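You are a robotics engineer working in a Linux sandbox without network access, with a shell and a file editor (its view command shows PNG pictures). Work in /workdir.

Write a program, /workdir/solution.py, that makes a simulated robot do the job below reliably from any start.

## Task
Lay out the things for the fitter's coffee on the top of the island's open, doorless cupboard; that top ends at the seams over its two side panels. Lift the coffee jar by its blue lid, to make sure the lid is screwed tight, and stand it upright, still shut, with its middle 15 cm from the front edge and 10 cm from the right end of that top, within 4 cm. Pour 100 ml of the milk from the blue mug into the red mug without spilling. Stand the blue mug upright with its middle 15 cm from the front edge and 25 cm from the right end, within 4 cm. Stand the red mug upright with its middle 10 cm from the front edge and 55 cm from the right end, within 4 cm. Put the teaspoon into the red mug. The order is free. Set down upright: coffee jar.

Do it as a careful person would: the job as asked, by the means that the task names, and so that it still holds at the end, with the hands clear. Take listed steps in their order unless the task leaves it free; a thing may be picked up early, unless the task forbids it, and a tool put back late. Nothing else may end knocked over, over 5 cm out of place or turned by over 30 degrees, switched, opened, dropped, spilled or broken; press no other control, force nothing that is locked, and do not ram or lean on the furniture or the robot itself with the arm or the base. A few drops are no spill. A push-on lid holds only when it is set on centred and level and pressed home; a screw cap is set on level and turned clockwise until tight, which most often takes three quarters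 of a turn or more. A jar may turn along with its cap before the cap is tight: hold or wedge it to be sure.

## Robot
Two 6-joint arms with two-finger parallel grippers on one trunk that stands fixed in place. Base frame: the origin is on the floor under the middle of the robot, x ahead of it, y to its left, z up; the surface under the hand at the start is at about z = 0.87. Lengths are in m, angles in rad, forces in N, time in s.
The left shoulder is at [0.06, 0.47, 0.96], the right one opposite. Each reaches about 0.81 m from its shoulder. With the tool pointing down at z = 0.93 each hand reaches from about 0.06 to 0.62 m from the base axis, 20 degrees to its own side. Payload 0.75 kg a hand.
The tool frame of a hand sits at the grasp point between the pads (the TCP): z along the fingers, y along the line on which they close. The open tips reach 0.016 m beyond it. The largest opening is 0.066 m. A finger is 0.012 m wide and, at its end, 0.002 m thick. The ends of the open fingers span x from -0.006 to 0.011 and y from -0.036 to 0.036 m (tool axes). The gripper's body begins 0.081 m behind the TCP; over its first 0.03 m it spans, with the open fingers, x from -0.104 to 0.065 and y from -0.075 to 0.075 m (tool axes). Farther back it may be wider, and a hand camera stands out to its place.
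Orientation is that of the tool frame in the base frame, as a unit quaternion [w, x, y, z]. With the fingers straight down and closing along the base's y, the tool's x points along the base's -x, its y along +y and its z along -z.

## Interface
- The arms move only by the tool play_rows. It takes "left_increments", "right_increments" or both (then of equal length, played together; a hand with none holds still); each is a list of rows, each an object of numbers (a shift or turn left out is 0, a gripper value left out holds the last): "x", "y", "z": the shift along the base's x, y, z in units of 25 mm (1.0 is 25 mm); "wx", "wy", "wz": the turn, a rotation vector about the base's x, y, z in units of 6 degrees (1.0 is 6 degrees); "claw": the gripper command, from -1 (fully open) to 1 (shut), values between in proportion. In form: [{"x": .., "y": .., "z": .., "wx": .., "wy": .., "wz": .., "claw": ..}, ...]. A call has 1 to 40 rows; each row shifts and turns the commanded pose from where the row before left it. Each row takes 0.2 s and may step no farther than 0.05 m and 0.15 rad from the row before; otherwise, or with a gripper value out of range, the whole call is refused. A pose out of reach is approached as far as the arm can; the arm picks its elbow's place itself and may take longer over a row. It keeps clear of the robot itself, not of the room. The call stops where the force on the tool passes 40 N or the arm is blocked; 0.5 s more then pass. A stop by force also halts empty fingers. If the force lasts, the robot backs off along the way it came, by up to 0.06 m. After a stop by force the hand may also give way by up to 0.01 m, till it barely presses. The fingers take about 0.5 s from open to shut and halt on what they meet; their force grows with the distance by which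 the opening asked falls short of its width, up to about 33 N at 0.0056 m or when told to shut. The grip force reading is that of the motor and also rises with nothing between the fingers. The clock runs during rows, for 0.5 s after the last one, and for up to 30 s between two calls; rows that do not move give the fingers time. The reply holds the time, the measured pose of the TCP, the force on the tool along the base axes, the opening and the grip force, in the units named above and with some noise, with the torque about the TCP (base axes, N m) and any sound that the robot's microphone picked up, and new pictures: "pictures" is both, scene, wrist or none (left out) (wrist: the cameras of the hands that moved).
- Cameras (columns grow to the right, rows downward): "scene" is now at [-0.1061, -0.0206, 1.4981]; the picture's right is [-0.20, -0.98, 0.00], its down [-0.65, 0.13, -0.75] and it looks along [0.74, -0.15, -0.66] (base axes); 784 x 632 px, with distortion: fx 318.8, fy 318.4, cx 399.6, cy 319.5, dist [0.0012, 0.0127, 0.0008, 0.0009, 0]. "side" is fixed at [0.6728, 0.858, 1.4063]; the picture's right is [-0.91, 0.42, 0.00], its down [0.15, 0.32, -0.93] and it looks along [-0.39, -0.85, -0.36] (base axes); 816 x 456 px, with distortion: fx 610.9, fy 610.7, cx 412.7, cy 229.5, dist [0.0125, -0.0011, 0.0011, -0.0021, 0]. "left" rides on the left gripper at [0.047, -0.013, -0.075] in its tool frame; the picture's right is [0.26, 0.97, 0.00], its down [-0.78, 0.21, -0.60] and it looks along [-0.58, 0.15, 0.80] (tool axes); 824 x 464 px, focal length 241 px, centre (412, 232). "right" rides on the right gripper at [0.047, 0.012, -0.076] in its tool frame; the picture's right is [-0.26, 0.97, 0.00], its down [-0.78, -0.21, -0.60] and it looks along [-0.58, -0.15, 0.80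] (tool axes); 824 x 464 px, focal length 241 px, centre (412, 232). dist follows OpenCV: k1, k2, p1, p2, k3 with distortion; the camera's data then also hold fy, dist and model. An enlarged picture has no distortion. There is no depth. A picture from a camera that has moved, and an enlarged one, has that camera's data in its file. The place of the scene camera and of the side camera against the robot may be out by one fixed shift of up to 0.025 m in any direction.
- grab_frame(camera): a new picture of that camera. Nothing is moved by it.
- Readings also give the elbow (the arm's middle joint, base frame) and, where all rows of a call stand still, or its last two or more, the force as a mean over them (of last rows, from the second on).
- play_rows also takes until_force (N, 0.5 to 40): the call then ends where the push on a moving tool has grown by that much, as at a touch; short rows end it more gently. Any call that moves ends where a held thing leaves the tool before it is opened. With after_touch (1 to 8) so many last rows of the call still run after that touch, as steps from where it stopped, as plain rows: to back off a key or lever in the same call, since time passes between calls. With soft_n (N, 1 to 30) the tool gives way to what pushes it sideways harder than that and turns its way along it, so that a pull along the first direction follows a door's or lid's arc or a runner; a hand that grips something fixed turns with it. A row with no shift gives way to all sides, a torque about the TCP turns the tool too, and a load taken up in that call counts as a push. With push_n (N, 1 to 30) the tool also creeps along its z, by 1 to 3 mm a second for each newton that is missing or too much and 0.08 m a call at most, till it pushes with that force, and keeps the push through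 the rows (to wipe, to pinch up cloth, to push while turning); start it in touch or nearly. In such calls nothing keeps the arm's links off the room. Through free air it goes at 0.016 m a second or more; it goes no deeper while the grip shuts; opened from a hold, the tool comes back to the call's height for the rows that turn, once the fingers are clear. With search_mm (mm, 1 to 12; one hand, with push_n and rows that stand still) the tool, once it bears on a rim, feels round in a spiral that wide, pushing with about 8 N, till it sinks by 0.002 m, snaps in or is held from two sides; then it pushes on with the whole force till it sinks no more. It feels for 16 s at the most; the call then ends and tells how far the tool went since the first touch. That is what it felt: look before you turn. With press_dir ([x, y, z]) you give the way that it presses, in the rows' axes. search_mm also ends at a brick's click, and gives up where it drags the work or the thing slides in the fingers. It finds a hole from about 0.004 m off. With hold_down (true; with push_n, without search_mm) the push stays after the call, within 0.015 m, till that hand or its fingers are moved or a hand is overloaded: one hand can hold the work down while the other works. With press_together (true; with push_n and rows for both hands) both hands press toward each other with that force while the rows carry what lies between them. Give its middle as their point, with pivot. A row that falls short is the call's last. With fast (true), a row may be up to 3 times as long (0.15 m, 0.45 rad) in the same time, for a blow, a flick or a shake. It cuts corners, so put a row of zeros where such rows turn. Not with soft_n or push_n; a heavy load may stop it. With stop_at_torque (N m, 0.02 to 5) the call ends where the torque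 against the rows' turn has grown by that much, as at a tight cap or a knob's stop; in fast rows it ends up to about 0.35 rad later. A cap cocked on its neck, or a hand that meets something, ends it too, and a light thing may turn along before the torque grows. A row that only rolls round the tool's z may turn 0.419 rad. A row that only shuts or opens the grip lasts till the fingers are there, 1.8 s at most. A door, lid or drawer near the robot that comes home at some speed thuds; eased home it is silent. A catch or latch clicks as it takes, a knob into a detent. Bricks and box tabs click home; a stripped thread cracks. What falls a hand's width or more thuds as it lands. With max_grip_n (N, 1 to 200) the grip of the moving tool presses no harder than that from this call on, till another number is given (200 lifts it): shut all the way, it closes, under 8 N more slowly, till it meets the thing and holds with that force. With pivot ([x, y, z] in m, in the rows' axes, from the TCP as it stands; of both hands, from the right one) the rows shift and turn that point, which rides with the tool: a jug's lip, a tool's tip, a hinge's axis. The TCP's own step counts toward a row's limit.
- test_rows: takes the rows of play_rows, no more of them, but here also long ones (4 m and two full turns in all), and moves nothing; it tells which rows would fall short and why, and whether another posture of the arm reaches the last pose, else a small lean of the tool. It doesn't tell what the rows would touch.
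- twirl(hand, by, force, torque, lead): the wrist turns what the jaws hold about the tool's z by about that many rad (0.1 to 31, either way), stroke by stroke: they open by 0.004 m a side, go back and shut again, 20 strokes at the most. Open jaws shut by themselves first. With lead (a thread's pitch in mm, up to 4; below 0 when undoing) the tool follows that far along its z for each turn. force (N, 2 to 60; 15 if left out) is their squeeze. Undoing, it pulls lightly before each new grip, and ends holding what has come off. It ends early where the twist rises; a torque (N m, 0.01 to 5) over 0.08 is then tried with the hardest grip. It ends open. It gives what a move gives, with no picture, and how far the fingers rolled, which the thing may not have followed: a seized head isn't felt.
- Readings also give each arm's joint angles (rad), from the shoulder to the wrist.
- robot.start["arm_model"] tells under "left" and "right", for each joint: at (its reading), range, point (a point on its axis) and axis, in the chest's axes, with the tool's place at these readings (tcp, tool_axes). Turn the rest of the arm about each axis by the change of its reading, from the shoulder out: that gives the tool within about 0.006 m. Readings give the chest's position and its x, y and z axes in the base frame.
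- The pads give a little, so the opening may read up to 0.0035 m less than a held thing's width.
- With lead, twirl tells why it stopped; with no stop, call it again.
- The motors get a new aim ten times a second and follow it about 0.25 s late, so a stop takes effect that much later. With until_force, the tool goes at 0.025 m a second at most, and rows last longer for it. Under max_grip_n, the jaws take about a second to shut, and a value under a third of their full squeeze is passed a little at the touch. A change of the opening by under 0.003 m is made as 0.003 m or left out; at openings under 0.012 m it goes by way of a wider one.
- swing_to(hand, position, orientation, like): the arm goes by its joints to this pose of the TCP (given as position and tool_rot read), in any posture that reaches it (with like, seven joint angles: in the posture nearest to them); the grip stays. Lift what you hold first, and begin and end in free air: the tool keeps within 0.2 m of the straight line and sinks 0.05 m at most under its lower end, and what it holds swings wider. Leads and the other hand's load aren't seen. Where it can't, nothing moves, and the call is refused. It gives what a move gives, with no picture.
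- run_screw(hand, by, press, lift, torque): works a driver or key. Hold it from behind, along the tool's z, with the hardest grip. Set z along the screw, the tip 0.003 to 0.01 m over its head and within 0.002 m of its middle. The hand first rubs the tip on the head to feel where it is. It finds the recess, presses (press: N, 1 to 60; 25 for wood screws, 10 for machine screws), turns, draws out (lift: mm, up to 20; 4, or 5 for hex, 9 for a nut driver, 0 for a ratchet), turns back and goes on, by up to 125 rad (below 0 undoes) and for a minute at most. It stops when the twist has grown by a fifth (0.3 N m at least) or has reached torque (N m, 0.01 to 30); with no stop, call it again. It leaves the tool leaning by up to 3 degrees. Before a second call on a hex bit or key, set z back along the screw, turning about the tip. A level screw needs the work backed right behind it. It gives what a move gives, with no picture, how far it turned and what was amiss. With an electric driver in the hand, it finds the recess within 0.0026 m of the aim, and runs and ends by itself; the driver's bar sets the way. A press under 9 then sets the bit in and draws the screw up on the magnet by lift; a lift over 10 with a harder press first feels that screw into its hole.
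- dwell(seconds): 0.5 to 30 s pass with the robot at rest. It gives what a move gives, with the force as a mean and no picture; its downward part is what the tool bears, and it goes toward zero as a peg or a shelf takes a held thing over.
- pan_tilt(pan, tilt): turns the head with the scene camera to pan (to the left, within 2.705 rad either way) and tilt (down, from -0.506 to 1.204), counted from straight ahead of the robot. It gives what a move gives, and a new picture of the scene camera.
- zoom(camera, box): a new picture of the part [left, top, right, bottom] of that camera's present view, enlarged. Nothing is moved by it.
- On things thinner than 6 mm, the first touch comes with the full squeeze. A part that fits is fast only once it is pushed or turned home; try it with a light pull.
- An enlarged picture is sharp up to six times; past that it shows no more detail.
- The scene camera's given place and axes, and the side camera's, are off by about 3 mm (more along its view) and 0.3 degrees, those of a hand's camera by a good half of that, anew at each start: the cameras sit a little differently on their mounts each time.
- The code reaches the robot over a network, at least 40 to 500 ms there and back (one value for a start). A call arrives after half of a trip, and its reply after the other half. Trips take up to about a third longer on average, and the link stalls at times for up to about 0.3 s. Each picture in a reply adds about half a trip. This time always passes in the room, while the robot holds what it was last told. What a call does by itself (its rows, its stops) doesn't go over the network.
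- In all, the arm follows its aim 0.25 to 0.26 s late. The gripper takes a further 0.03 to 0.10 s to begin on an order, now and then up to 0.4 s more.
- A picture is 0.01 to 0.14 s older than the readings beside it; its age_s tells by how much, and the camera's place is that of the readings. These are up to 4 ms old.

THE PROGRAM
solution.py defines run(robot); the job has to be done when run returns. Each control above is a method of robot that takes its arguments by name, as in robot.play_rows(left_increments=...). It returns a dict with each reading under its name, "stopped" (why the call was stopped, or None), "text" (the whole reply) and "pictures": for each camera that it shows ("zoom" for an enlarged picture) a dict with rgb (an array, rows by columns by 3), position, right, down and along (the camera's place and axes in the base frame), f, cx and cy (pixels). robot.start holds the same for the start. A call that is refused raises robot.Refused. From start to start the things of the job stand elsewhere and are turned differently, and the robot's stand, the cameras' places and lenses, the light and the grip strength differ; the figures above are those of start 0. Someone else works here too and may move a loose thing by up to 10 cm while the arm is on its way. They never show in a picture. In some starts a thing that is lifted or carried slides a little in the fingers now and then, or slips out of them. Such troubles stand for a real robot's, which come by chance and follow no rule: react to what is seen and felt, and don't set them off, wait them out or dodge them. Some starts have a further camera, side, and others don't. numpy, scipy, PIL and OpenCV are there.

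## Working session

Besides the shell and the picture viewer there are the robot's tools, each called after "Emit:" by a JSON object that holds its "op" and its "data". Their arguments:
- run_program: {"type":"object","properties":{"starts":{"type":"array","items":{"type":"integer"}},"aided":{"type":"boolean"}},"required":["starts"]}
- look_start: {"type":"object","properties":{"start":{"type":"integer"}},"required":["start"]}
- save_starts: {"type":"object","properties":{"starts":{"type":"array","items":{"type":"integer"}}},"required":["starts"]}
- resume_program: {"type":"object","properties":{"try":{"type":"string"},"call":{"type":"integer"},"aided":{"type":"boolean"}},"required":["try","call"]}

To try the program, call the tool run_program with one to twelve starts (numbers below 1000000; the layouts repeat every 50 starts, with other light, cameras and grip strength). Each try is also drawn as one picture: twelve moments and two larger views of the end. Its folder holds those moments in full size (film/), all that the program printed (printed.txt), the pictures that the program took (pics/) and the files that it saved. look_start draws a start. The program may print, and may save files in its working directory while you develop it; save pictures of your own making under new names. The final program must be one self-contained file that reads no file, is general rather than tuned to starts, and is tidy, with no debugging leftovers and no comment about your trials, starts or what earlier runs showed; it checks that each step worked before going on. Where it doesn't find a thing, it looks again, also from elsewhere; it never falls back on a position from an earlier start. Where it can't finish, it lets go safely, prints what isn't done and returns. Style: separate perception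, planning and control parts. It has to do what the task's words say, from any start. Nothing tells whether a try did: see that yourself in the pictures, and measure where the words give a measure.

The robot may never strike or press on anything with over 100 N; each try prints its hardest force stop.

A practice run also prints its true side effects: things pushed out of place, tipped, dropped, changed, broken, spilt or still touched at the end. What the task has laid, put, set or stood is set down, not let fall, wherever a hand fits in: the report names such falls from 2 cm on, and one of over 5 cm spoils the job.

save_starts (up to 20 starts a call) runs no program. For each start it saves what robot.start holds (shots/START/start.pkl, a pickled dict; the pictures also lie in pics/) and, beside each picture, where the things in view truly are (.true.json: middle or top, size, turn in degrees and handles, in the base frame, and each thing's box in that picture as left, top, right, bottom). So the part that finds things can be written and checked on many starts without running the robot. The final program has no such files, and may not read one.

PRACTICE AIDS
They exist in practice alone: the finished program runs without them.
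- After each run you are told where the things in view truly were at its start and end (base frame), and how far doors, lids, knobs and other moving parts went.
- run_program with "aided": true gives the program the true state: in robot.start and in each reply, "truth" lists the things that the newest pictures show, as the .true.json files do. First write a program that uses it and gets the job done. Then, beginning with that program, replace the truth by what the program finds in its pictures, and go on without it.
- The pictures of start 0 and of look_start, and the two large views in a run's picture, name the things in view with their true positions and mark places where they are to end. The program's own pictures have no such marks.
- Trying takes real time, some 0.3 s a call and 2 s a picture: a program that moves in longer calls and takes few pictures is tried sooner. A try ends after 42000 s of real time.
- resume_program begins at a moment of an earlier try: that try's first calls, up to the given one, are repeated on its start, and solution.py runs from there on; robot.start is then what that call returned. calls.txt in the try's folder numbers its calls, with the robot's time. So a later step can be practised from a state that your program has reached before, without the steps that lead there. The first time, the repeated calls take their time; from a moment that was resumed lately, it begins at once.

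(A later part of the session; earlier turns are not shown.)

```bash
cd /workdir; awk '/teaspoon Dip/{f=1} f' runs/036_start113/log.txt | cut -c1-190 | head -34; echo ======; grep -v "lid in tool" runs/036_start125/log.txt | awk '/GAUGE/{f=1} f' | cut -c1-190 | head -24
```

```text
[222 t369] PLAN right teaspoon Dip lean 15 az 180 end [90. 74.]
[225 t376]  sight teaspoon 0.69 off [ 3.4 20.1  2.7] slant [-0.   1.2  0. ] head 21
[227 t382]  sight teaspoon 0.70 off [ 2.6 19.   2.7] slant [-0.   1.2  0. ] head 21
[233 t390]  touch exp 12.2 went 13.9 calls 4
[234 t391]  shut w 1.7 shift [ 2.7 -1.6  0.1]
[234 t391] PRINT While putting the spoon into the red mug: the fingers missed the teaspoon or have it askew.
[234 t391] RECOVER [(None, False, 0.0657), ('teaspoon', False, 0.0017)] fit 0.70
[239 t402] survey coffee[144  97]0 red[ 99 543]100 teaspoon[102 404]31 blue[141 250]-45
[239 t402] PLAN right teaspoon Dip lean 0 az 180 end [105.  74.]
[242 t410]  sight teaspoon 0.76 off [ 5.1 21.3  2.7] slant [-0.   1.2  0. ] head 32
[246 t417]  sight teaspoon 0.74 off [ 4.1 19.7  2.7] slant [-0.   1.2  0. ] head 31
[255 t427]  touch exp 12.4 went 14.6 calls 5
[256 t429]  shut w 7.8 shift [ 1.2 -1.7 -0.2]
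[257 t430]  hold 0.74 w 7.8 moved [0. 0. 0.] [0. 0. 0.]
[257 t430]   path z [ 37  97 125 142 167 201 244 231] tilt [ 0  0 10 25 40 55 69 74]
[258 t438]  hold 0.74 w 7.8 moved [0. 0. 0.] [0. 0. 0.]
[261 t440]  sight red 0.51 off [10.2 20.4  1.3] slant [ 0.2  1.5 -0. ] head 100
[263 t442]  sight red 0.54 off [13.2 18.7  0.8] slant [ 1.   2.3 -0. ] head 100
[268 t446]   move right [-2.8 -1.   0.2] [-1.1 -0.3  1.6] [ 1.7 -0.7 -1.1] [ 0.6  0.5 -0.7]
[269 t446]  HELD fit 0.55 swing [ 0. -3.  2.] tilt 71 true 75
[270 t448]   path z [192 170 147 125 103  81] tilt [71 71 71 71 71 71]
[271 t452] PRINT While putting the spoon into the red mug: the spoon has rolled over in the fingers.
[271 t452] RECOVER [(None, False, 0.0657), ('teaspoon', True, 0.0015)] fit 0.54
[272 t452]   path z [77 70 62 57 59 72 40] tilt [71 61 49 36 21  5  0]
[273 t457]  locate False 0.46 off [13.2 18.7  0.8] slant [ 1.   2.3 -0. ] tilt 0.5
[280 t465]  touch exp 0.0 went 7.5 calls 6
[297 t503] survey coffee[144  97]0 blue[141 250]-45 teaspoon[110 384]8
[297 t503] PRINT While putting the spoon into the red mug: a thing can't be found.
[297 t503] RECOVER [(None, False, 0.0657), (None, False, 0.0655)] fit 0.09
[310 t530] survey coffee[144  96]0 blue[141 249]-50 teaspoon[111 384]8
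[310 t530] PRINT While putting the spoon into the red mug: a thing can't be found.
[310 t530] RECOVER [(None, False, 0.0657), (None, False, 0.0655)] fit 0.10
[323 t558] survey coffee[144  96]0 blue[141 249]-45 teaspoon[111 384]8
[323 t558] PRINT While standing the red mug in its place: a thing can't be found.
======
[132 t201] GAUGE all 134.87049255883832 blue 134.87049255883832 red 0.0
[133 t201] survey coffee[147  99]0 blue[212 593]120 red[106 548]160 teaspoon[ 74 210]-64
[133 t201] PLAN left blue mug Pour lean 0 az 125 end 70.0
[136 t208]  sight blue 0.96 off [ 1.1 -9.9  2.7] slant [-2.   2.3  0. ] head 120
[138 t211]  sight blue 0.96 off [  0.9 -10.2   2.5] slant [-2.   2.1  0. ] head 120
[140 t215]  shut w 4.0 shift [ 0.4  0.  -1.4]
[142 t216]  hold 0.80 w 4.0 moved [ 0.6 -1.9 -1.7] [-0.7  0.1  0. ]
[142 t216]   path z [ 34  84 120 138 174 159] tilt [ 0  0  5 21 37 42]
[143 t221] STOPPED stopped in row 18 (left hand): the held thing left the tool; the commanded pose  [[0.348, 0.132, 1.079], [0.27, -0.506, 1.164]]
[143 t221] PRINT While pouring the milk: the blue mug slipped out of the fingers.
[143 t221] RECOVER [('blue mug', True, 0.0), (None, False, 0.066)] fit 0.80
[146 t226]   move left [ 0.3  0.3 -6.6]
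[160 t257] survey coffee[147  99]0 teaspoon[ 63 234]-63
[160 t257] PRINT While pouring the milk: a thing can't be found.
[160 t257] RECOVER [(None, False, 0.066), (None, False, 0.066)] fit 0.00
[173 t284] survey coffee[146  99]0 teaspoon[ 78 208]122
[173 t284] PRINT While pouring the milk: a thing can't be found.
[173 t284] RECOVER [(None, False, 0.066), (None, False, 0.066)] fit 0.00
[186 t311] survey coffee[147  99]0 teaspoon[ 78 208]122
[186 t311] PRINT While pouring the milk: a thing can't be found.
[186 t311] RECOVER [(None, False, 0.066), (None, False, 0.066)] fit 0.00
[199 t337] survey coffee[146  99]0 teaspoon[ 78 208]122
[199 t337] PRINT While standing the blue mug in its place: a thing can't be found.
[199 t337] RECOVER [(None, False, 0.066), (None, False, 0.066)] fit 0.00
```

```bash
cd /workdir; ls; ls dev dev/src; wc -l dev/src/*; cat mk.sh
```

```text
__pycache__
dev
log.txt
m0.png
m1.png
mk.sh
pics
runs
shots
solution.py
start0
tab.py
v.png
v2.png
dev:
calib_shape.py
ctl0.py
dips.pkl
e1.py
e2.py
e3.py
e4.py
e5.py
e6.py
e7.py
e8.py
e9.py
fit0.py
kin0.py
lk.py
pn.py
showpour.py
sm.sh
solution_019.py
src
src_bak_0830
src_bak_0950
src_bak_1150
src_bak_1300
src_bak_1500
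src_bak_ctx9a
sub.py
t.py
t_end.py
t_finger.py
t_flip.py
t_gap.py
t_held.py
t_held2.py
t_held3.py
t_near.py
t_plan.py
t_see.py
t_spoon.py
t_stand.py
vz.py
xlib.py

dev/src:
a_head.py
b_see.py
c_plan.py
d_arm.py
e_job.py
z_debug.py
z_rec.py
z_spill.py
z_spill2.py
   232 dev/src/a_head.py
   542 dev/src/b_see.py
   644 dev/src/c_plan.py
   174 dev/src/d_arm.py
   589 dev/src/e_job.py
   118 dev/src/z_debug.py
     1 dev/src/z_rec.py
    10 dev/src/z_spill.py
    18 dev/src/z_spill2.py
  2328 total
#!/bin/bash
cd /workdir/dev/src; cat a_head.py b_see.py c_plan.py d_arm.py e_job.py "$@" > /workdir/solution.py; python3 -m py_compile /workdir/solution.py; wc -l /workdir/solution.py
```

```bash
cd /workdir; cat dev/src/e_job.py
```

```text
# ======================================================================================
# The job
# ======================================================================================

HEAD_POSES = [(-0.1, 0.88), (-0.35, 0.8), (0.15, 0.95)]
GOOD_FIT = {JAR: 0.55, BLUE: 0.42, RED: 0.38, SPOON: 0.28}
PLACE_TOLERANCE, MILK_TOLERANCE = 0.019, 8.0
TILT_ALLOWANCE = deg(3.0)  # milk stands a little higher than the lip before it runs


def headed(name, p):
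    """A frame in the middle of a thing's upper face that leaves out the turn about its axis."""
    return pose(carried(p, head_of(name)), swing(Z, p[:3, 2]))


def on_table(p):
    return pose(place(p) * (1, 1, 0) + TABLE * Z, about(Z, heading(p)))


class Job:
    def __init__(self, robot):
        self.head = Head(robot)
        self.arms = {side: Arm(robot, side) for side in ("left", "right")}
        self.limbs = [arm.limb for arm in self.arms.values()]
        self.world, self.jar_lifted = None, False
        self.far_votes, self.close_votes = {}, {}  # of head and hands, on where the mugs' handles point
        self.spoon_ready, self.dipped, self.spoon_in_red = False, False, None  # the last in the red mug's frame
        self.all_milk, self.in_blue, self.in_red = None, None, 0.0
        self.pours, self.gauged = 0, False

    def stayed(self, name, p):
        return name in self.world.things and norm(place(self.world.things[name]) - place(p)) < 0.02

    def note(self, name, p):
        if not self.stayed(name, p):
            self.close_votes[name] = 0
        self.world.things[name] = p
        if name == RED and self.spoon_in_red is not None:
            self.world.things[STANDING] = p @ self.spoon_in_red

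    # ---- Looking from the head -------------------------------------------------------

    def overview(self):
        view = self.head.look(carried(self.world.top, np.vstack(
            [grid((-0.05, TOP_DEPTH + 0.02), (-0.04, TOP_WIDTH + 0.04), z).reshape(-1, 3) for z in (0, 0.12)])))
        for arm in self.arms.values():
            arm.hide_in(view)
        return view

    def find_the_top(self):
        """Find the top, and the scene camera's true height from the things that stand on it."""
        feet = grid(np.arange(0.15, 0.68, 0.007), np.arange(-0.55, 0.42, 0.007), TABLE).reshape(-1, 3)
        for pan, tilt in HEAD_POSES:
            self.head.aim(pan, tilt)
            view = self.head.look(grid((0.17, 0.66), (-0.58, 0.42), TABLE))
            fits = {n: best_fit(view, KINDS[n], search_round(view, KINDS[n], feet), 0.002, 0.03) for n in GOALS}
            errors = [place(p)[2] - TABLE for n, (p, fit) in fits.items() if fit > GOOD_FIT[n]]
            error = np.median(errors) if errors else 0.0
            self.head.too_high += error
            view.camera = shifted(view.camera, -error * Z)
            top = find_top(view)
            if top is not None:
                self.world = World(top)
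                return
        raise Trouble("the cupboard's top was not found")

    def spot(self, view, name, exact=True):
        """Where this picture shows the thing standing or lying on the top, or None."""
        world, old = self.world, self.world.things.get(name)
        if name == SPOON:
            p, fit = find_spoon(view, world, old, 0.008) if old is not None else (None, 0)
            if fit < GOOD_FIT[SPOON] + 0.05:
                p, fit = find_spoon(view, world)
                hidden = [view.shows(view.project(carried(q, SPOON_LINES * (1, 0, 1)))).mean() < 0.9
                          for q in (p, p if old is None else old)]
                fit = 0 if hidden[0] else fit - 0.15 * hidden[1]
        else:
            feet = carried(world.top, grid(np.arange(0, TOP_DEPTH + 0.02, 0.006),
                                           np.arange(-0.05, TOP_WIDTH + 0.06, 0.006)).reshape(-1, 3))
            p, fit = best_fit(view, KINDS[name], search_round(view, KINDS[name], feet),
                              *((0.002, 0.001) if exact else (0.05, 0.02)))
        others = world.without(name, SPOON, STANDING).things.values()
        if fit < GOOD_FIT[name] or any(norm(place(p) - place(other)) < 0.04 for other in others):
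            return None
        p = on_table(p)
        if name in MUGS:
            self.far_votes[name] = handle_votes(view, name, p, world)
            earlier = 0
            if self.stayed(name, p):
                earlier = self.close_votes[name] + 2 * np.cos(deg(np.arange(0, 360, 5.0)) - heading(old))
            p = with_handle(p, self.far_votes[name] + earlier)
        return p

    def loose_things(self):
        taken = [arm.hand.name for arm in self.arms.values() if arm.hand.holding]
        taken += [SPOON] * (self.spoon_in_red is not None)
        return [name for name in (JAR, BLUE, RED, SPOON) if name not in taken]

    def views(self):
        """The usual view; then, for what that doesn't show, with the head turned and from the hands."""
        yield self.overview(), True
        for pan, tilt in HEAD_POSES[1:] + HEAD_POSES[:1]:
            self.head.aim(pan, tilt)
            yield self.overview(), True
        for arm, across in ((self.arms["left"], 0.50), (self.arms["right"], 0.18)):
            middle = carried(self.world.top, (TOP_DEPTH / 2, across, 0))
            self.travel(arm, arm.limb.overlooking(middle, 0, 0.27))
            view = arm.look(middle + grid((-0.15, 0.15), (-0.22, 0.22)))
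            self.rest(arm)
            yield view, False

    def survey(self):
        """With the arms at rest, find everything anew."""
        missing = self.loose_things()
        try:
            for view, exact in self.views():
                for name in list(missing):
                    p = self.spot(view, name, exact)
                    if p is not None:
                        self.note(name, p)
                        missing.remove(name)
                if not missing:
                    break
        except Halt as halt:
            print(f"While looking round: {halt}.")
            self.make_safe()
        self.world = self.world.without(*missing)

    def glance(self):
        """While an arm is at work, note what can be seen, and tell whether anything has been moved."""
        view, moved = self.overview(), False
        for name in self.loose_things():
            p, old = self.spot(view, name), self.world.things.get(name)
            if p is None or old is None or lookalike_at(view, name, p, self.world):
                continue
            if 0.012 < norm(place(p) - place(old)) < 0.13:
                self.note(name, p)
                moved = True
        return moved

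    def locate_load(self, arm, view=None):
        """See where the held thing truly is, and so the hand; tell whether it could be seen."""
        name, expected = arm.hand.name, arm.load
        if name == SPOON:
            return False
        view = view or self.head.look(around(name, expected, 0.04))
        seen, fit = fit_round(view, KINDS[name], expected, 0.06, 0.01)
        if fit < GOOD_FIT[name] + 0.05 or norm(place(seen) - place(expected)) > 0.03:
            return False
        arm.correct(expected, seen)
        return True

    # ---- Looking from the hand -------------------------------------------------------

    def sight(self, arm, name, within, in_view=1.0):
        """Find a thing, of which that share is in view, with the hand's camera; it tells where the hand truly is."""
        known, kind = self.world.things[name], KINDS[name]
        view = arm.look(around(name, known, within + 0.005))
        if name == SPOON:
            seen, fit = find_spoon(view, self.world, known, within)
        else:
            feet = search_near(view, kind, known, within)
            seen, fit = best_fit(view, kind, feet, 0.03 if arm.hand.holding else 0.06, 0.02)
        if fit < in_view * GOOD_FIT[name] + 0.1 * (name == SPOON) or tilt_of(seen) > deg(12):
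            raise Trouble(f"the {name} is not where it was seen")
        shift = carried(seen, head_of(name)) - carried(known, head_of(name))
        telling = name != SPOON and not arm.hand.holding  # of the errors that the arm usually has
        if abs(shift[2]) > 0.022 or norm(shift) > (0.02 if telling and arm.limb.sighted else within + 0.01):
            arm.limb.sighted = False
            raise Trouble(f"the {name} may have been moved")
        if name == SPOON:
            self.note(name, pose(place(known), axes_of(seen)))
            if seen[:3, 0] @ known[:3, 0] < 0:
                raise Trouble("the spoon lies the other way round")
        elif name in MUGS and telling:
            self.close_votes[name] += handle_votes(view, name, seen, self.world)
            better = with_handle(known, self.far_votes[name] + self.close_votes[name])
            if norm(turn_between(known, better)) > deg(12):
                self.note(name, better)
        arm.correct(headed(name, seen), headed(name, known))
        if telling:
            arm.limb.sighted, arm.limb.usual_error = True, (arm.limb.offset, arm.limb.slant)
            for limb in self.limbs:
                if not limb.sighted:
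                    limb.offset, limb.usual_error = arm.limb.offset, (arm.limb.offset, limb.slant)
        return view, seen

    def check_hold(self, arm):
        """Make sure that the thing is still in the fingers, and see how it sits there now."""
        name = arm.hand.name
        if not arm.grips():
            raise Slip(f"the {name} is not in the fingers")
        if name == SPOON and arm.width < SPOON_ON_ITS_SIDE:
            raise Slip("the spoon has rolled over in the fingers")
        if name != SPOON:
            seen, fit = fit_held(arm.look(around(name, arm.load, 0.02)), KINDS[name], arm.load)
            if fit < 0.8 * GOOD_FIT[name]:
                raise Slip(f"the {name} doesn't sit in the fingers as it should")
            arm.hand = replace(arm.hand, grip=np.linalg.inv(seen) @ arm.tool)

    def look_into(self, name):
        """Close views into a standing mug, from the head and from the nearer hand, each with the mug's pose."""
        known = self.world.things[name]
        view = self.head.look(around(name, known, 0.02))
        from_head = view, fit_round(view, KINDS[name], known, 0.003, 0.003)[0]
        arm = min(self.arms.values(), key=lambda a: a.limb.distance(place(known)))
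        self.travel(arm, arm.limb.overlooking(place(known), 0.07, 0.21))
        from_hand = self.sight(arm, name, 0.035)
        self.rest(arm)
        return from_head, from_hand

    # ---- Handling --------------------------------------------------------------------

    def travel(self, arm, target, opening=None):
        path = self.world and plan_travel(arm.hand, arm.tool, target, self.world, TIGHT)
        if path is None:
            path = travel_path(arm.limb, arm.tool, target, 0.1 * (place(arm.tool)[2] < TABLE + 0.22), 0)
        arm.follow(path[1:], opening)

    def rest(self, arm):
        arm.hand = Hand(arm.limb)
        if norm(place(arm.read) - place(arm.limb.rest)) > 0.02:
            self.travel(arm, arm.limb.as_true(arm.limb.rest), 0.066)
        arm.limb.assume_usual_error()

    def sight_for_grip(self, arm, hand, within):
        """Sight the thing, and give the tool's pose for the planned grip if that can still be had."""
        name, planned = hand.name, self.world.things[hand.name]
        self.sight(arm, name, within)
        tool = self.world.things[name] @ hand.grip
        if name in MUGS and not np.allclose(self.world.things[name], planned):
            raise Trouble(f"the {name}'s handle is not where it was seen")
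        if not np.isfinite(stop_cost(hand, tool[None], self.world, TIGHT)[0]):
            raise Trouble(f"the {name} has to be taken in another way")
        return tool

    def reach_for(self, arm, plan):
        """Hover over the thing and make sure that the plan still holds."""
        arm.follow(plan.approach[1:])
        if self.glance():
            raise Trouble("something was moved")
        return self.sight_for_grip(arm, plan.hand, 0.035)

    def straddle_lid(self, arm, tool):
        """The lid is nearly as wide as the jaws open: they go down beside it and advance by sight."""
        back = unit(tool[:3, 0] * (1, 1, 0))
        arm.move(shifted(backed_off(JAR, tool), 0.024 * back), within=0.002)
        self.sight(arm, JAR, 0.012)
        for short in (0.024, 0.015, 0.008, 0):
            arm.move(shifted(tool, short * back), 0.005, within=(0.003, 0.0008, 0.004))
            self.sight(arm, JAR, 0.012)
        if norm(place(arm.tool) - place(tool)) > 0.008:
            raise Trouble("the lid is not between the fingers")

    def lower_fingers(self, arm, tool):
        """Bring the fingers down over a mug's wall, or to the top on both sides of the spoon."""
        name = arm.hand.name
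        arm.move(backed_off(name, tool), within=0.002, opening=OPENING[name])
        tool = self.sight_for_grip(arm, arm.hand, 0.012)
        if name == SPOON:
            arm.move(shifted(tool, 0.024 * Z), 0.006, within=0.002)
            arm.move(shifted(tool, 0.012 * Z), 0.004)
            arm.touch_down(carried(arm.tool, FINGERTIP)[2] - TABLE - 0.001)
            clearance = carried(arm.hand.grip, FINGERTIP)[2]
            if clearance > 0.002:
                arm.move(shifted(arm.tool, clearance * Z), within=0.0013)
        else:
            arm.move(tool, 0.007, within=0.002)

    def grasp(self, arm, plan):
        hand, name = plan.hand, plan.hand.name
        tool = self.reach_for(arm, plan)
        arm.hand = replace(hand, holding=False)
        if name == JAR:
            self.straddle_lid(arm, tool)
        else:
            self.lower_fingers(arm, tool)
        arm.set_fingers(0)
        if not arm.grips() or name == SPOON and arm.width < SPOON_ON_ITS_SIDE:
            raise Trouble(f"the fingers missed the {name} or have it askew")
        arm.hand, arm.trail, self.world = hand, shifted(arm.tool, LIFT * Z)[None], self.world.without(name)
        arm.move(shifted(arm.tool, LIFT * Z), 0.005)
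        arm.limb.assume_usual_error()
        self.check_hold(arm)

    def carry(self, arm, errand_in):
        """Take the held thing to where the errand is done, and give the plan that was followed."""
        for _ in range(4):
            plan = plan_errand([(0, arm.hand, arm.tool)], errand_in(self.world), self.world, TIGHT)
            if plan is None:
                break
            arm.trail = np.concatenate([arm.trail, plan.carry])
            try:
                arm.follow(plan.carry[1:])
            except Halt as halt:  # a stretched arm's friction can read as a push
                print(f"While carrying the {arm.hand.name}: {halt}.")
                arm.move(shifted(arm.tool, max(TABLE + LIFT - place(arm.load)[2], 0) * Z), 0.005)
                plan = None
            self.check_hold(arm)
            if not self.glance() and plan:
                return plan
        raise Trouble(f"there is no clear way for the {arm.hand.name}")

    def set_down(self, arm, end, hold_known=True):
        """Lower the held thing; the last of the way is felt out, and all of it if the hold is in doubt."""
        if not self.locate_load(arm):
            arm.limb.assume_usual_error()
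        end = pose(place(end), about(Z, heading(arm.load)))
        try:
            arm.move(shifted(end, (0.009 if hold_known else LIFT) * Z) @ arm.hand.grip, 0.006)
            arm.touch_down((place(arm.load)[2] - TABLE) * hold_known)
        except Halt as halt:
            print(f"While setting down the {arm.hand.name}: {halt}.")
            arm.touch_down(0)
        self.note(arm.hand.name, end)
        self.let_go(arm)

    def let_go(self, arm):
        name = arm.hand.name
        arm.hand = replace(arm.hand, holding=False)
        arm.relax()
        arm.set_fingers(OPENING[name])
        arm.move(backed_off(name, arm.tool, 0.008), 0.007)
        self.rest(arm)

    def lift_jar(self, arm):
        """Raise the jar well clear of the top, hanging by its lid."""
        low = arm.tool
        arm.move(shifted(low, 0.05 * Z))
        self.check_hold(arm)
        self.jar_lifted = True
        arm.move(low)

    # ---- Milk and spoon --------------------------------------------------------------

    def milk_in(self, name):
        """The milk in a standing mug, or None where its line isn't plain."""
        from_head, from_hand = self.look_into(name)
        found = (milk_level_from_afar(*from_head), milk_level_from_above(*from_hand))
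        levels = [level for level, plainness in found if plainness > 0.35]
        if not levels:
            return None
        return mug_holds(np.mean(levels) if np.ptp(levels) < 0.003 else levels[-1])

    def gauge(self):
        """Measure the milk. What was poured shows in the tilt reached and in the levels of both mugs."""
        blue = self.milk_in(BLUE)
        if not self.pours:
            self.all_milk, self.in_blue = blue, blue or 1.7 * MILK
        else:
            gone = self.all_milk and blue and self.all_milk - blue
            estimates = [amount for amount in (self.milk_in(RED), gone) if amount is not None]
            self.in_red = np.median(estimates + [self.in_red] * bool(self.all_milk or not estimates))
            self.all_milk = self.all_milk or self.in_blue + self.in_red
            self.in_blue = self.all_milk - self.in_red
        self.gauged = True

    def line_up(self, arm, errand, direction):
        """Bring the blue mug's lip over the red one, with both in one picture."""
        for _ in range(4):
            known = self.world.things[RED]
            view = self.head.look(np.vstack([around(RED, known, 0.03), around(BLUE, arm.load, 0.03)]))
            if not self.locate_load(arm, view):
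                raise Trouble("the blue mug can't be seen over the red one")
            view.hide(carried(arm.load, skin(KINDS[BLUE])))
            red, fit = fit_round(view, KINDS[RED], known, 0.003, 0.002)
            if fit < 0.7 * GOOD_FIT[RED] or norm(place(red) - place(known)) > 0.012:
                raise Trouble("the red mug is not where it was seen")
            self.note(RED, pose(place(red), axes_of(known)))
            target = pour_poses(arm.hand, self.world.things[RED], direction, errand.ready_tilt)
            if norm(place(target) - place(arm.tool)) < 0.004 and norm(turn_between(arm.tool, target)) < deg(2):
                return
            arm.move(target, 0.006, within=0.002)
        raise Trouble("the blue mug didn't come to rest over the red one")

    def pour(self, arm, errand, direction):
        """Tip the mug till it can hold only what is to stay in it."""
        self.line_up(arm, errand, direction)
        amount = min(MILK - self.in_red, self.in_blue - 3)
        last = min(brim_tilt(self.in_blue - amount) + TILT_ALLOWANCE + deg(self.pours), deg(90))
        count = int((last - errand.ready_tilt) / deg(2)) + 1
        down = np.r_[np.linspace(errand.ready_tilt, last, count + 1)[1:], [last] * 8]
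        up = np.r_[np.arange(last - deg(5), deg(35), -deg(5)), [deg(35)] * 4]
        self.in_blue, self.in_red = self.in_blue - amount, self.in_red + amount
        self.pours, self.gauged = self.pours + 1, False
        try:
            arm.follow(pour_poses(arm.hand, self.world.things[RED], direction, down))
        finally:
            arm.follow(pour_poses(arm.hand, self.world.things[RED], direction, up[up < tilt_of(arm.load)]))

    def after_pouring(self, world):
        """The blue mug goes where the right arm can take it."""
        return put_anywhere(BLUE, world, place(world.things[RED]), self.arms["right"].limb)

    def check_spoon(self, arm, target):
        """Move to the target, and see from the pictures before and after how the spoon hangs in the fingers."""
        def look():
            return arm.look(carried(swung_spoons(arm.load), grid((0.02, 0.08), (-0.02, 0.02), 0.008).reshape(-1, 3)))

        before = look()
        arm.move(target, within=0.002)
        seen, fit = find_held_spoon(before, look(), swung_spoons(arm.load))
        if fit < 0.2:
            raise Trouble("the spoon's bowl can't be seen under the fingers")
        swung = norm(turn_between(arm.load, seen))
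        arm.hand = replace(arm.hand, grip=np.linalg.inv(seen) @ arm.tool)
        if swung > deg(12):
            raise Slip("the spoon has swung in the fingers and has to be taken anew")

    def sight_past_spoon(self, arm, end):
        """Find the red mug through the gap between the fingers, if need be from farther to either side."""
        for aside in (0.024, 0.004, 0.044):
            arm.move(Dip.looking_pose(arm.hand, end, self.world, aside))
            try:
                self.sight(arm, RED, 0.035, 0.4)
                break
            except Trouble as trouble:
                print(f"While looking past the spoon: {trouble}.")
        arm.move(Dip.looking_pose(arm.hand, end, self.world), within=0.002)
        self.sight(arm, RED, 0.012, 0.55)

    def dip(self, arm, end):
        self.sight_past_spoon(arm, end)
        self.check_spoon(arm, Dip.finish(arm.hand, end, self.world)[0])
        path = Dip.finish(arm.hand, (end[0], tilt_of(arm.load)), self.world)
        arm.move(path[0], within=0.002)
        arm.follow(path[1:])
        self.check_hold(arm)
        self.dipped = True
        self.let_go(arm)
        if not self.sees_spoon_in_red():
            raise Trouble("the spoon can't be seen in the red mug")

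    def sees_spoon_in_red(self):
        votes = np.max([standing_spoon_votes(*look) for look in self.look_into(RED)], 0)
        if votes.max() > 0.6:
            red = self.world.things[RED]
            self.spoon_in_red = np.linalg.inv(red) @ with_handle(red, votes)
            self.world = self.world.without(SPOON)
            self.note(RED, red)
        return self.spoon_in_red is not None

    # ---- The order of work -----------------------------------------------------------

    def attempt(self, name, errand_in, fixed=()):
        """Do an errand with a thing, or a move that clears the way for it."""
        if any(needed not in self.world.things for needed in (name, *fixed)):
            raise Trouble("a thing can't be found")
        plan = plan_step(self.limbs, name, errand_in, self.world, fixed)
        if plan is None:
            raise Trouble(f"no way was found to handle the {name}")
        self.try_out(plan)

    def try_out(self, plan):
        """Carry out a plan; a grip that gives trouble is less favoured from then on."""
        try:
            self.carry_out(plan)
        except Trouble as trouble:
            if not isinstance(trouble, Slip):
                plan.hand.limb.failures.append((plan.hand.name, plan.hand.grip))
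            raise

    def carry_out(self, plan):
        arm, name, errand = self.arms[plan.hand.limb.side], plan.hand.name, plan.errand

        def require_firm_hold(slide):
            if place(arm.hand.grip)[2] > place(plan.hand.grip)[2] + slide:
                raise Slip(f"the {name} has slid in the fingers and has to be taken anew")

        self.grasp(arm, plan)
        if isinstance(errand, Pour):
            require_firm_hold(0.008)
            direction = self.carry(arm, lambda world: errand).end
            require_firm_hold(0.020)
            self.pour(arm, errand, direction)
            self.set_down(arm, self.carry(arm, self.after_pouring).end)
        elif isinstance(errand, Dip):
            self.dip(arm, self.carry(arm, lambda world: errand).end)
        else:
            end = self.carry(arm, lambda world: errand).end
            if name == JAR and not self.jar_lifted and norm(place(end) - self.world.goal(JAR)) < PLACE_TOLERANCE:
                require_firm_hold(0.007)
                self.lift_jar(arm)
            self.set_down(arm, end)

    def recover(self, arm):
        """After trouble: set down what is still held, and bring the arm to rest."""
        name = arm.hand.name
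        if arm.hand.holding and arm.grips():
            self.glance()
            here = put_among(name, on_table(arm.load)[None], np.zeros(1), self.world)
            plan = None
            for errand in (here, put_for(arm.limb, name, self.world, place(arm.load))):
                plan = plan or plan_errand([(0, arm.hand, arm.tool)], errand, self.world, TIGHT)
            if plan:
                arm.follow(plan.carry[1:])
            else:
                arm.retrace()
            self.set_down(arm, plan.end if plan else on_table(arm.load), hold_known=False)
        elif name:
            self.let_go(arm)
        else:
            self.rest(arm)

    def make_safe(self):
        """Free both arms, and tell whether that worked."""
        for arm in self.arms.values():
            for _ in range(3):
                try:
                    self.recover(arm)
                    break
                except Trouble as trouble:
                    print(f"While freeing the {arm.side} arm: {trouble}.")
        return not any(arm.hand.name for arm in self.arms.values())

    def stands(self, name):
        return name in self.world.things and self.world.miss(name) < PLACE_TOLERANCE

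    def stand(self, name):
        self.attempt(name, functools.partial(put_at_goal, name))

    def at_red_mug(self, work_on):
        """Work that waits till the red mug, if it was moved, is back in its place."""
        return lambda: work_on() if self.stands(RED) else self.stand(RED)

    def lay_spoon_ready(self):
        plan = len(self.world.things) == len(self.loose_things()) == 4 and plan_spoon_ready(self.limbs, self.world)
        if plan:
            self.try_out(plan)
        self.spoon_ready = True

    def pour_milk(self):
        if BLUE not in self.world.things or self.spoon_in_red is not None:
            raise Trouble("the mugs are not ready")
        if not self.gauged:
            self.gauge()
            return
        try:
            self.attempt(BLUE, lambda world: Pour(max(brim_tilt(self.in_blue) - deg(14), deg(30))), (RED,))
        except Slip:
            self.gauged = False
            raise

    def put_spoon_in(self):
        may_be_in = self.dipped or SPOON not in self.world.things
        if not (may_be_in and self.sees_spoon_in_red()):
            self.attempt(SPOON, lambda world: Dip(), (RED,))

    def steps(self):
        """Each step's words, whether it is done, and how to work on it."""
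        return [("lifting the jar and standing it in its place",
                 lambda: self.jar_lifted and self.stands(JAR), lambda: self.stand(JAR)),
                ("standing the red mug in its place", lambda: self.stands(RED), lambda: self.stand(RED)),
                ("laying the spoon ready", lambda: self.spoon_ready or self.pours, self.lay_spoon_ready),
                ("pouring the milk", lambda: self.gauged and self.in_red > MILK - MILK_TOLERANCE,
                 self.at_red_mug(self.pour_milk)),
                ("standing the blue mug in its place", lambda: self.stands(BLUE), lambda: self.stand(BLUE)),
                ("putting the spoon into the red mug", lambda: self.spoon_in_red is not None,
                 self.at_red_mug(self.put_spoon_in))]

    def work(self):
        self.make_safe()
        self.find_the_top()
        self.survey()
        steps = self.steps()
        for words, done, work_on in 2 * steps[:-1] + 3 * steps:  # once in the mug, the spoon is in the milk's way
            troubles = 0
            for _ in range(20):
                if done() or troubles >= 3:
                    break
                try:
                    work_on()
                except Trouble as trouble:
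                    print(f"While {words}: {trouble}.")
                    troubles += 0.5 if isinstance(trouble, Slip) else 1
                    if not self.make_safe():
                        raise Trouble("an arm can't be freed") from trouble
                self.survey()


def run(robot):
    job = Job(robot)
    try:
        job.work()
    except (Trouble, robot.Refused, ValueError) as trouble:
        print(f"Giving up: {trouble}.")
        job.make_safe()
    undone = [words for words, done, _ in job.steps() if job.world is None or not done()]
    print("Not done: " + "; ".join(undone) + "." if undone else "The coffee things are laid out.")
```

```bash
cd /workdir; cat dev/src/a_head.py dev/src/d_arm.py
```

```text
"""Lay out the fitter's coffee: jar, two mugs, 100 ml of milk and a teaspoon.

The program looks at the top, plans the next open step, carries it out and looks again,
until a last look shows everything in its place.

Lengths are in m, angles in rad, volumes in ml. A pose is a 4 x 4 matrix in the base frame.
A thing's pose has its origin in the middle of its foot, z up its axis and x toward a mug's
handle or the spoon's bowl.
"""
import functools
import itertools
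from dataclasses import dataclass, field, replace

import cv2
import numpy as np
from scipy import ndimage, optimize, spatial
from scipy.spatial.transform import Rotation

# ======================================================================================
# Geometry
# ======================================================================================

X, Y, Z = np.eye(3)
deg = np.radians


def unit(v):
    v = np.asarray(v, float)
    return v / np.linalg.norm(v, axis=-1, keepdims=True)


def norm(v):
    return np.linalg.norm(v, axis=-1)


def wrap(angle):
    return (angle + np.pi) % (2 * np.pi) - np.pi


def xyz(x, y, z):
    return np.stack(np.broadcast_arrays(x, y, z), -1).astype(float)


def spin(vector):
    """Rotation matrices of rotation vectors."""
    vector = np.asarray(vector, float)
    return Rotation.from_rotvec(vector.reshape(-1, 3)).as_matrix().reshape(vector.shape + (3,))


def about(axis, angle):
    return spin(np.multiply.outer(angle, axis))


def pose(position=(0, 0, 0), axes=np.eye(3)):
    position, axes = np.asarray(position, float), np.asarray(axes, float)
    matrix = np.zeros(np.broadcast_shapes(position.shape[:-1], axes.shape[:-2]) + (4, 4))
    matrix[..., :3, :3], matrix[..., :3, 3], matrix[..., 3, 3] = axes, position, 1
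    return matrix


def place(p):
    return p[..., :3, 3]


def axes_of(p):
    return p[..., :3, :3]


def heading(p):
    return np.arctan2(p[..., 1, 0], p[..., 0, 0])


def tilt_of(p):
    return np.arccos(np.clip(p[..., 2, 2], -1, 1))


def shifted(p, by):
    return pose(place(p) + by, axes_of(p))


def turned(p, rotation, centre):
    return pose(centre + (rotation @ (place(p) - centre)[..., None])[..., 0], rotation @ axes_of(p))


def carried(p, points):
    """Points given in the frame of p, in the frame that p is given in."""
    return np.asarray(points, float) @ np.swapaxes(axes_of(p), -1, -2) + (
        place(p) if p.ndim == 2 else place(p)[..., None, :])


def turn_between(a, b):
    return Rotation.from_matrix(axes_of(b) @ np.swapaxes(axes_of(a), -1, -2)).as_rotvec()


def swing(a, b):
    """The shortest rotation that takes direction a to direction b."""
    normal = np.cross(a, b)
    return spin(normal / (norm(normal) + 1e-12) * np.arctan2(norm(normal), np.dot(a, b)))


def line(a, b, step=0.02, turn=0.1):
    """Evenly spaced poses from a (left out) to b."""
    shift, rotation = place(b) - place(a), turn_between(a, b)
    count = max(1, int(np.ceil(max(norm(shift) / step, norm(rotation) / turn))))
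    share = np.arange(1, count + 1)[:, None] / count
    return pose(place(a) + share * shift, spin(share * rotation) @ axes_of(a))


def circle(radius, height, angles=np.linspace(0, 2 * np.pi, 96, endpoint=False)):
    return xyz(radius * np.cos(angles), radius * np.sin(angles), height)


def grid(xs, ys, z=0.0):
    return xyz(np.asarray(xs)[:, None], np.asarray(ys)[None, :], z)


# ======================================================================================
# The job and its things
# ======================================================================================

TABLE = 0.87
TOP_DEPTH, TOP_WIDTH, PANEL = 0.28, 0.65, 0.018
JAR, BLUE, RED, SPOON = "coffee jar", "blue mug", "red mug", "teaspoon"
STANDING = "teaspoon in the red mug"  # its pose is that of the mug, with x toward the spoon's handle
MUGS = (BLUE, RED)
GOALS = {JAR: (0.15, 0.10), BLUE: (0.15, 0.25), RED: (0.10, 0.55)}  # from front edge, right end
SETBACK = 0.012  # of the top's board behind the doors beside it; either may count as the front edge
MILK = 100.0

MUG_HEIGHT, MUG_RADIUS, MUG_WALL = 0.0955, 0.0398, 0.0038
MUG_FLOOR = 0.006
LID_FOOT, LID_TOP = 0.140, 0.166
HANDLE = np.array([[0.048, 0, 0.078], [0.057, 0, 0.078], [0.066, 0, 0.071], [0.071, 0, 0.058],
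                   [0.067, 0, 0.043], [0.058, 0, 0.033], [0.048, 0, 0.028]])
# Along the spoon: distance from its middle, half width, height.
SPOON_LINES = np.array([[-0.070, 0.0020, 0.003], [-0.066, 0.0044, 0.003], [-0.045, 0.0044, 0.007],
                        [-0.015, 0.0031, 0.012], [0.005, 0.0021, 0.012], [0.021, 0.0021, 0.009],
                        [0.027, 0.0085, 0.008], [0.035, 0.0130, 0.008], [0.045, 0.0145, 0.008],
                        [0.055, 0.0128, 0.008], [0.064, 0.0085, 0.008], [0.070, 0.0025, 0.008]])
SPOON_PINCH = np.array([-0.047, 0, 0.0065])  # where the fingers take it for the mug
SPOON_ARCH = np.array([-0.02, 0, 0.011])     # and where to move it


def rounded(radius, height, size, start, end):
    return [(radius + size * np.cos(a), height + size * np.sin(a))
            for a in deg(np.linspace(start, end, 4))]


@dataclass(frozen=True)
class Kind:
    """What is known of a thing before it is seen."""
    mass: float
    posts: list             # upright cylinders that contain it: x, radius, height
    colour: str = None      # of the round part by which it is found
    profile: list = None    # of that part: radius, height
    lip: tuple = None       # the ring where the colour ends at a mug's mouth


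MUG_PROFILE = (rounded(0.0326, 0.0052, 0.0052, -90, 0)
               + rounded(MUG_RADIUS - 0.002, MUG_HEIGHT - 0.002, 0.002, 0, 90))
MUG_POSTS = [(0, 0.040, MUG_HEIGHT), (0.048, 0.012, 0.086), (0.066, 0.012, 0.084)]
KINDS = {
    JAR: Kind(0.45, [(0, 0.040, 0.135), (0, 0.033, LID_TOP)], "blue",
              [(0.0327, LID_FOOT)] + rounded(0.0297, LID_TOP - 0.0024, 0.0024, 0, 90)),
    BLUE: Kind(0.42, MUG_POSTS, "blue", MUG_PROFILE, (0.0382, 0.0951)),
    RED: Kind(0.32, MUG_POSTS, "red", MUG_PROFILE, (0.0362, 0.0945)),
    SPOON: Kind(0.03, [(x, 0.007, 0.012) for x in (-0.063, -0.042, -0.021, 0, 0.02)]
                + [(0.037, 0.015, 0.012), (0.055, 0.015, 0.012)]),
    STANDING: Kind(0.03, [(0.032, 0.015, 0.125), (0.048, 0.015, 0.138)]),
}


def middle_of(name):
    """A thing's middle in its own frame; a mug's is drawn a little toward its handle."""
    return 0.0095 * X * (name in MUGS)


def bore(height):
    """A mug's inner radius at that height."""
    return MUG_RADIUS - MUG_WALL - 0.021 * (MUG_HEIGHT - height)


def mug_holds(level, tilt=0.0):
    """The milk in a tilted mug whose surface meets the low side of the wall at that height."""
    heights = np.linspace(MUG_FLOOR, level, 200)
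    radius = bore(heights)
    dry = np.clip((bore(level) - (level - heights) / max(np.tan(tilt), 1e-6)) / radius, -1, 1)
    areas = radius ** 2 * (np.arccos(dry) - dry * np.sqrt(1 - dry ** 2))
    return 1e6 * areas.mean() * max(level - MUG_FLOOR, 0)


def brim_tilt(volume):
    """The tilt at which that much milk just reaches the lip."""
    tilts = deg(np.arange(90, 0, -1.0))
    return np.interp(volume, [mug_holds(MUG_HEIGHT, t) for t in tilts], tilts)


@dataclass
class World:
    """The top (origin at its front right corner, x to the back, y to the left) and the things."""
    top: np.ndarray
    things: dict = field(default_factory=dict)

    def goal(self, name):
        return carried(self.top, GOALS[name] + (0,)) - SETBACK / 2 * self.top[:3, 0]

    def miss(self, name):
        return norm((carried(self.things[name], middle_of(name)) - self.goal(name))[:2])

    def on_top(self, points):
        return carried(np.linalg.inv(self.top), points)

    def without(self, *names):
        names += (STANDING,) * (RED in names)
        return World(self.top, {n: p for n, p in self.things.items() if n not in names})

    def after(self, name, p):
        return World(self.top, {**self.without(name).things, name: p})


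class Trouble(Exception):
    """A step did not work out; it may be tried again after a new look."""


class Slip(Trouble):
    """The held thing slid in the fingers or out of them."""


class Halt(Trouble):
    """The robot ended a move early."""


# ======================================================================================
# Control
# ======================================================================================

SHIFT_UNIT, TURN_UNIT = 0.025, deg(6)
GRIP_WIDTHS = {JAR: (0.059, 0.0655), BLUE: (0.0015, 0.016), RED: (0.0015, 0.016), SPOON: (0.0006, 0.012)}
SPOON_ON_ITS_SIDE = 0.0045  # a narrower grip has the handle by its faces, not by its edges
JOINT_STIFFNESS = np.array([43, 265, 227, 78, 37, 10.4])


class Arm:
    """Moves one arm, allowing for its soft joints and their friction, and works its camera."""

    def __init__(self, robot, side):
        self.robot, self.side, self.limb = robot, side, Limb(side)
        self.hand, self.trail = Hand(self.limb), None  # the way that the load has been carried
        self.note(robot.start)
        self.command = self.q - np.mean(self.slack(self.q), 0)
        view = View(robot.start["pictures"][side])
        self.mount = find_mount(view, np.linalg.inv(self.read) @ view.camera)

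    def note(self, reply):
        w, x, y, z = reply[self.side + "_tool_rot"]
        self.read = pose(reply[self.side + "_position"], Rotation.from_quat([x, y, z, w]).as_matrix())
        self.q = self.limb.inverse(self.read)[0]
        self.width, self.force = reply[self.side + "_grip_width"], reply[self.side + "_force"]

    @property
    def tool(self):
        return self.limb.as_true(self.read)

    @property
    def load(self):
        return self.hand.thing_at(self.tool)

    def grips(self):
        """Whether the fingers stand as wide as the thing that they should hold."""
        least, most = GRIP_WIDTHS[self.hand.name]
        return least < self.width < most

    def slack(self, q):
        """The least and the most by which each joint comes to rest beyond its command."""
        tools = self.limb.forward(np.vstack([q, q + 1e-4 * np.eye(6)]))[1]
        weight = 9.8 * KINDS[self.hand.name].mass if self.hand.holding else 0
        sag = weight * (tools[0, 2, 3] - tools[1:, 2, 3]) / 1e-4 / JOINT_STIFFNESS
        reach = norm((place(tools[0]) - HAND * tools[0, :3, 2] - self.limb.shoulder)[:2])
        return (np.array([-3, -1, -3, -3, -3, -3]) * 1e-3 + np.minimum(1.6 * sag, 0.3 * sag),
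                np.array([3, 80 * reach, 16, 3, 3, 3]) * 1e-3 + np.maximum(1.6 * sag, 0.3 * sag))

    def play(self, rows):
        for first in range(0, len(rows), 40):
            try:
                reply = self.robot.play_rows(**{self.side + "_increments": rows[first:first + 40]})
            except self.robot.Refused as refusal:
                reply = {**self.robot.dwell(seconds=0.5), "stopped": refusal}
            self.note(reply)
            if reply["stopped"]:
                self.command = self.q - np.mean(self.slack(self.q), 0)
                if self.hand.holding and not self.grips():
                    raise Slip(f"the {self.hand.name} slipped out of the fingers")
                raise Halt(f"the {self.side} arm stopped: {reply['stopped']}")

    def send(self, commands, opening=None):
        """Play joint commands, the first of which is the present one."""
        corners, rows = self.limb.forward(np.array(commands))[1], []
        for start, end in zip(corners, corners[1:]):
            stages = np.concatenate([start[None], line(start, end, 0.048, 0.145)])
            steps = np.c_[np.diff(place(stages), axis=0) / SHIFT_UNIT,
                          turn_between(stages[:-1], stages[1:]) / TURN_UNIT]
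            rows += [dict(zip(("x", "y", "z", "wx", "wy", "wz"), map(float, step))) for step in steps]
        if opening is not None:
            rows[0]["claw"] = 1 - opening / 0.033
        self.command = commands[-1]
        self.play(rows)

    def follow(self, path, opening=None):
        """Each joint's command leads by its slack on the side toward which it moves."""
        low, high = self.slack(self.q)
        beyond = np.clip(self.q - self.command, low, high)
        commands, share, passed = [self.q - beyond], (beyond - low) / (high - low), self.q
        for q in self.limb.joints(self.limb.drawn_into_reach(path)):
            moves = abs(q - passed) > 0.001
            share, passed = np.where(moves, q < passed, share), np.where(moves, q, passed)
            low, high = self.slack(q)
            commands.append(q - low - share * (high - low))
        self.send(commands, opening)

    def move(self, target, step=0.01, within=None, opening=None):
        """Go straight to a pose, and make up for what is missed till the tool is that near along its axes."""
        self.follow(line(self.tool, target, step, 0.08), opening)
        for _ in range(0 if within is None else 4):
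            before = place(self.tool)
            if norm((before - place(target)) @ axes_of(target) / within) < 1:
                break
            self.follow(target[None])
            if norm(place(self.tool) - place(target)) > 0.007 and norm(place(self.tool) - before) < 0.002:
                raise Trouble(f"the {self.side} hand is held up")

    def retrace(self):
        """Take the load back the way it came."""
        apart = norm(place(self.trail) - place(self.tool)) + 0.1 * norm(turn_between(self.tool, self.trail))
        self.follow(self.trail[np.argmin(apart)::-1])

    def touch_down(self, expected):
        """Lower the tool till it stays behind its command, and ease the push; it should touch that far down."""
        start, height, way = self.limb.forward(self.command)[1], place(self.read)[2], 0.0
        for stage in (max(expected, 0) + 0.001,) + (0.003,) * 12:
            stages = line(shifted(start, -way * Z), shifted(start, -(way + stage) * Z), 0.003)
            self.send([self.command, *self.limb.inverse(stages)[0]])
            way += stage
            gone = height - place(self.read)[2]
            if way - gone > (0.002 if self.force[2] > 25 else 0.005):
                break
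        else:
            raise Trouble("nothing was felt under the hand")
        for push in (0.002, 0, -0.002, -0.004):
            self.send([self.command, self.limb.inverse(shifted(start, -(gone + push) * Z))[0]])
            if self.force[2] < 15:
                break

    def relax(self):
        """Take the push off the tool, so that it doesn't jump when the fingers move."""
        self.send([self.command, self.q - np.mean(self.slack(self.q), 0)])

    def set_fingers(self, opening):
        self.play([{"claw": 1 - opening / 0.033}, {}, {}])

    def look(self, points):
        """An enlarged picture from the hand's camera of these points."""
        whole = View(self.robot.start["pictures"][self.side])
        whole.camera = self.tool @ self.mount
        view = View(self.robot.zoom(camera=self.side, box=whole.box(points))["pictures"]["zoom"])
        view.camera = whole.camera
        finger = FINGER + (self.width / 2 - 0.0331) * Y
        for side in (1, -1):
            view.hide(carried(self.tool, finger * (1, side, 1)), 0.001 * view.scale(place(self.tool)))
        return view

    def hide_in(self, view):
        """Mark what the arm and its load cover in a picture from the head."""
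        elbow = self.limb.forward(self.q)[0] - self.limb.offset
        wrist = place(self.tool) - HAND * self.tool[:3, 2]
        for *centre, radius in np.vstack([replace(self.hand, holding=False).sweeps(self.tool[None]),
                                          balls(np.linspace(elbow, self.limb.shoulder, 6), 0.055),
                                          balls(np.linspace(elbow, (elbow + wrist) / 2, 4), 0.062)]):
            if (centre - place(view.camera)) @ view.camera[:3, 2] > 0.05:
                pixel = tuple(int(v) for v in view.project(centre))
                cv2.circle(view.hidden, pixel, int((radius + 0.008) * view.scale(centre)), 1, -1)
        if self.hand.holding:
            view.hide(around(self.hand.name, self.load, 0.01))

    def correct(self, seen, known):
        """What the hand found at the first pose truly is at the second."""
        self.limb.learn(self.read, known @ np.linalg.inv(seen) @ self.tool)


class Head:
    """Works the scene camera."""

    def __init__(self, robot):
        self.robot, self.too_high, self.whole = robot, 0.0, None

    def aim(self, pan, tilt):
        self.whole = self.view_of(self.robot.pan_tilt(pan=pan, tilt=tilt)["pictures"]["scene"])

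    def look(self, points):
        return self.view_of(self.robot.zoom(camera="scene", box=self.whole.box(points))["pictures"]["zoom"])

    def view_of(self, picture):
        view = View(picture)
        view.camera = shifted(view.camera, -self.too_high * Z)
        return view
```

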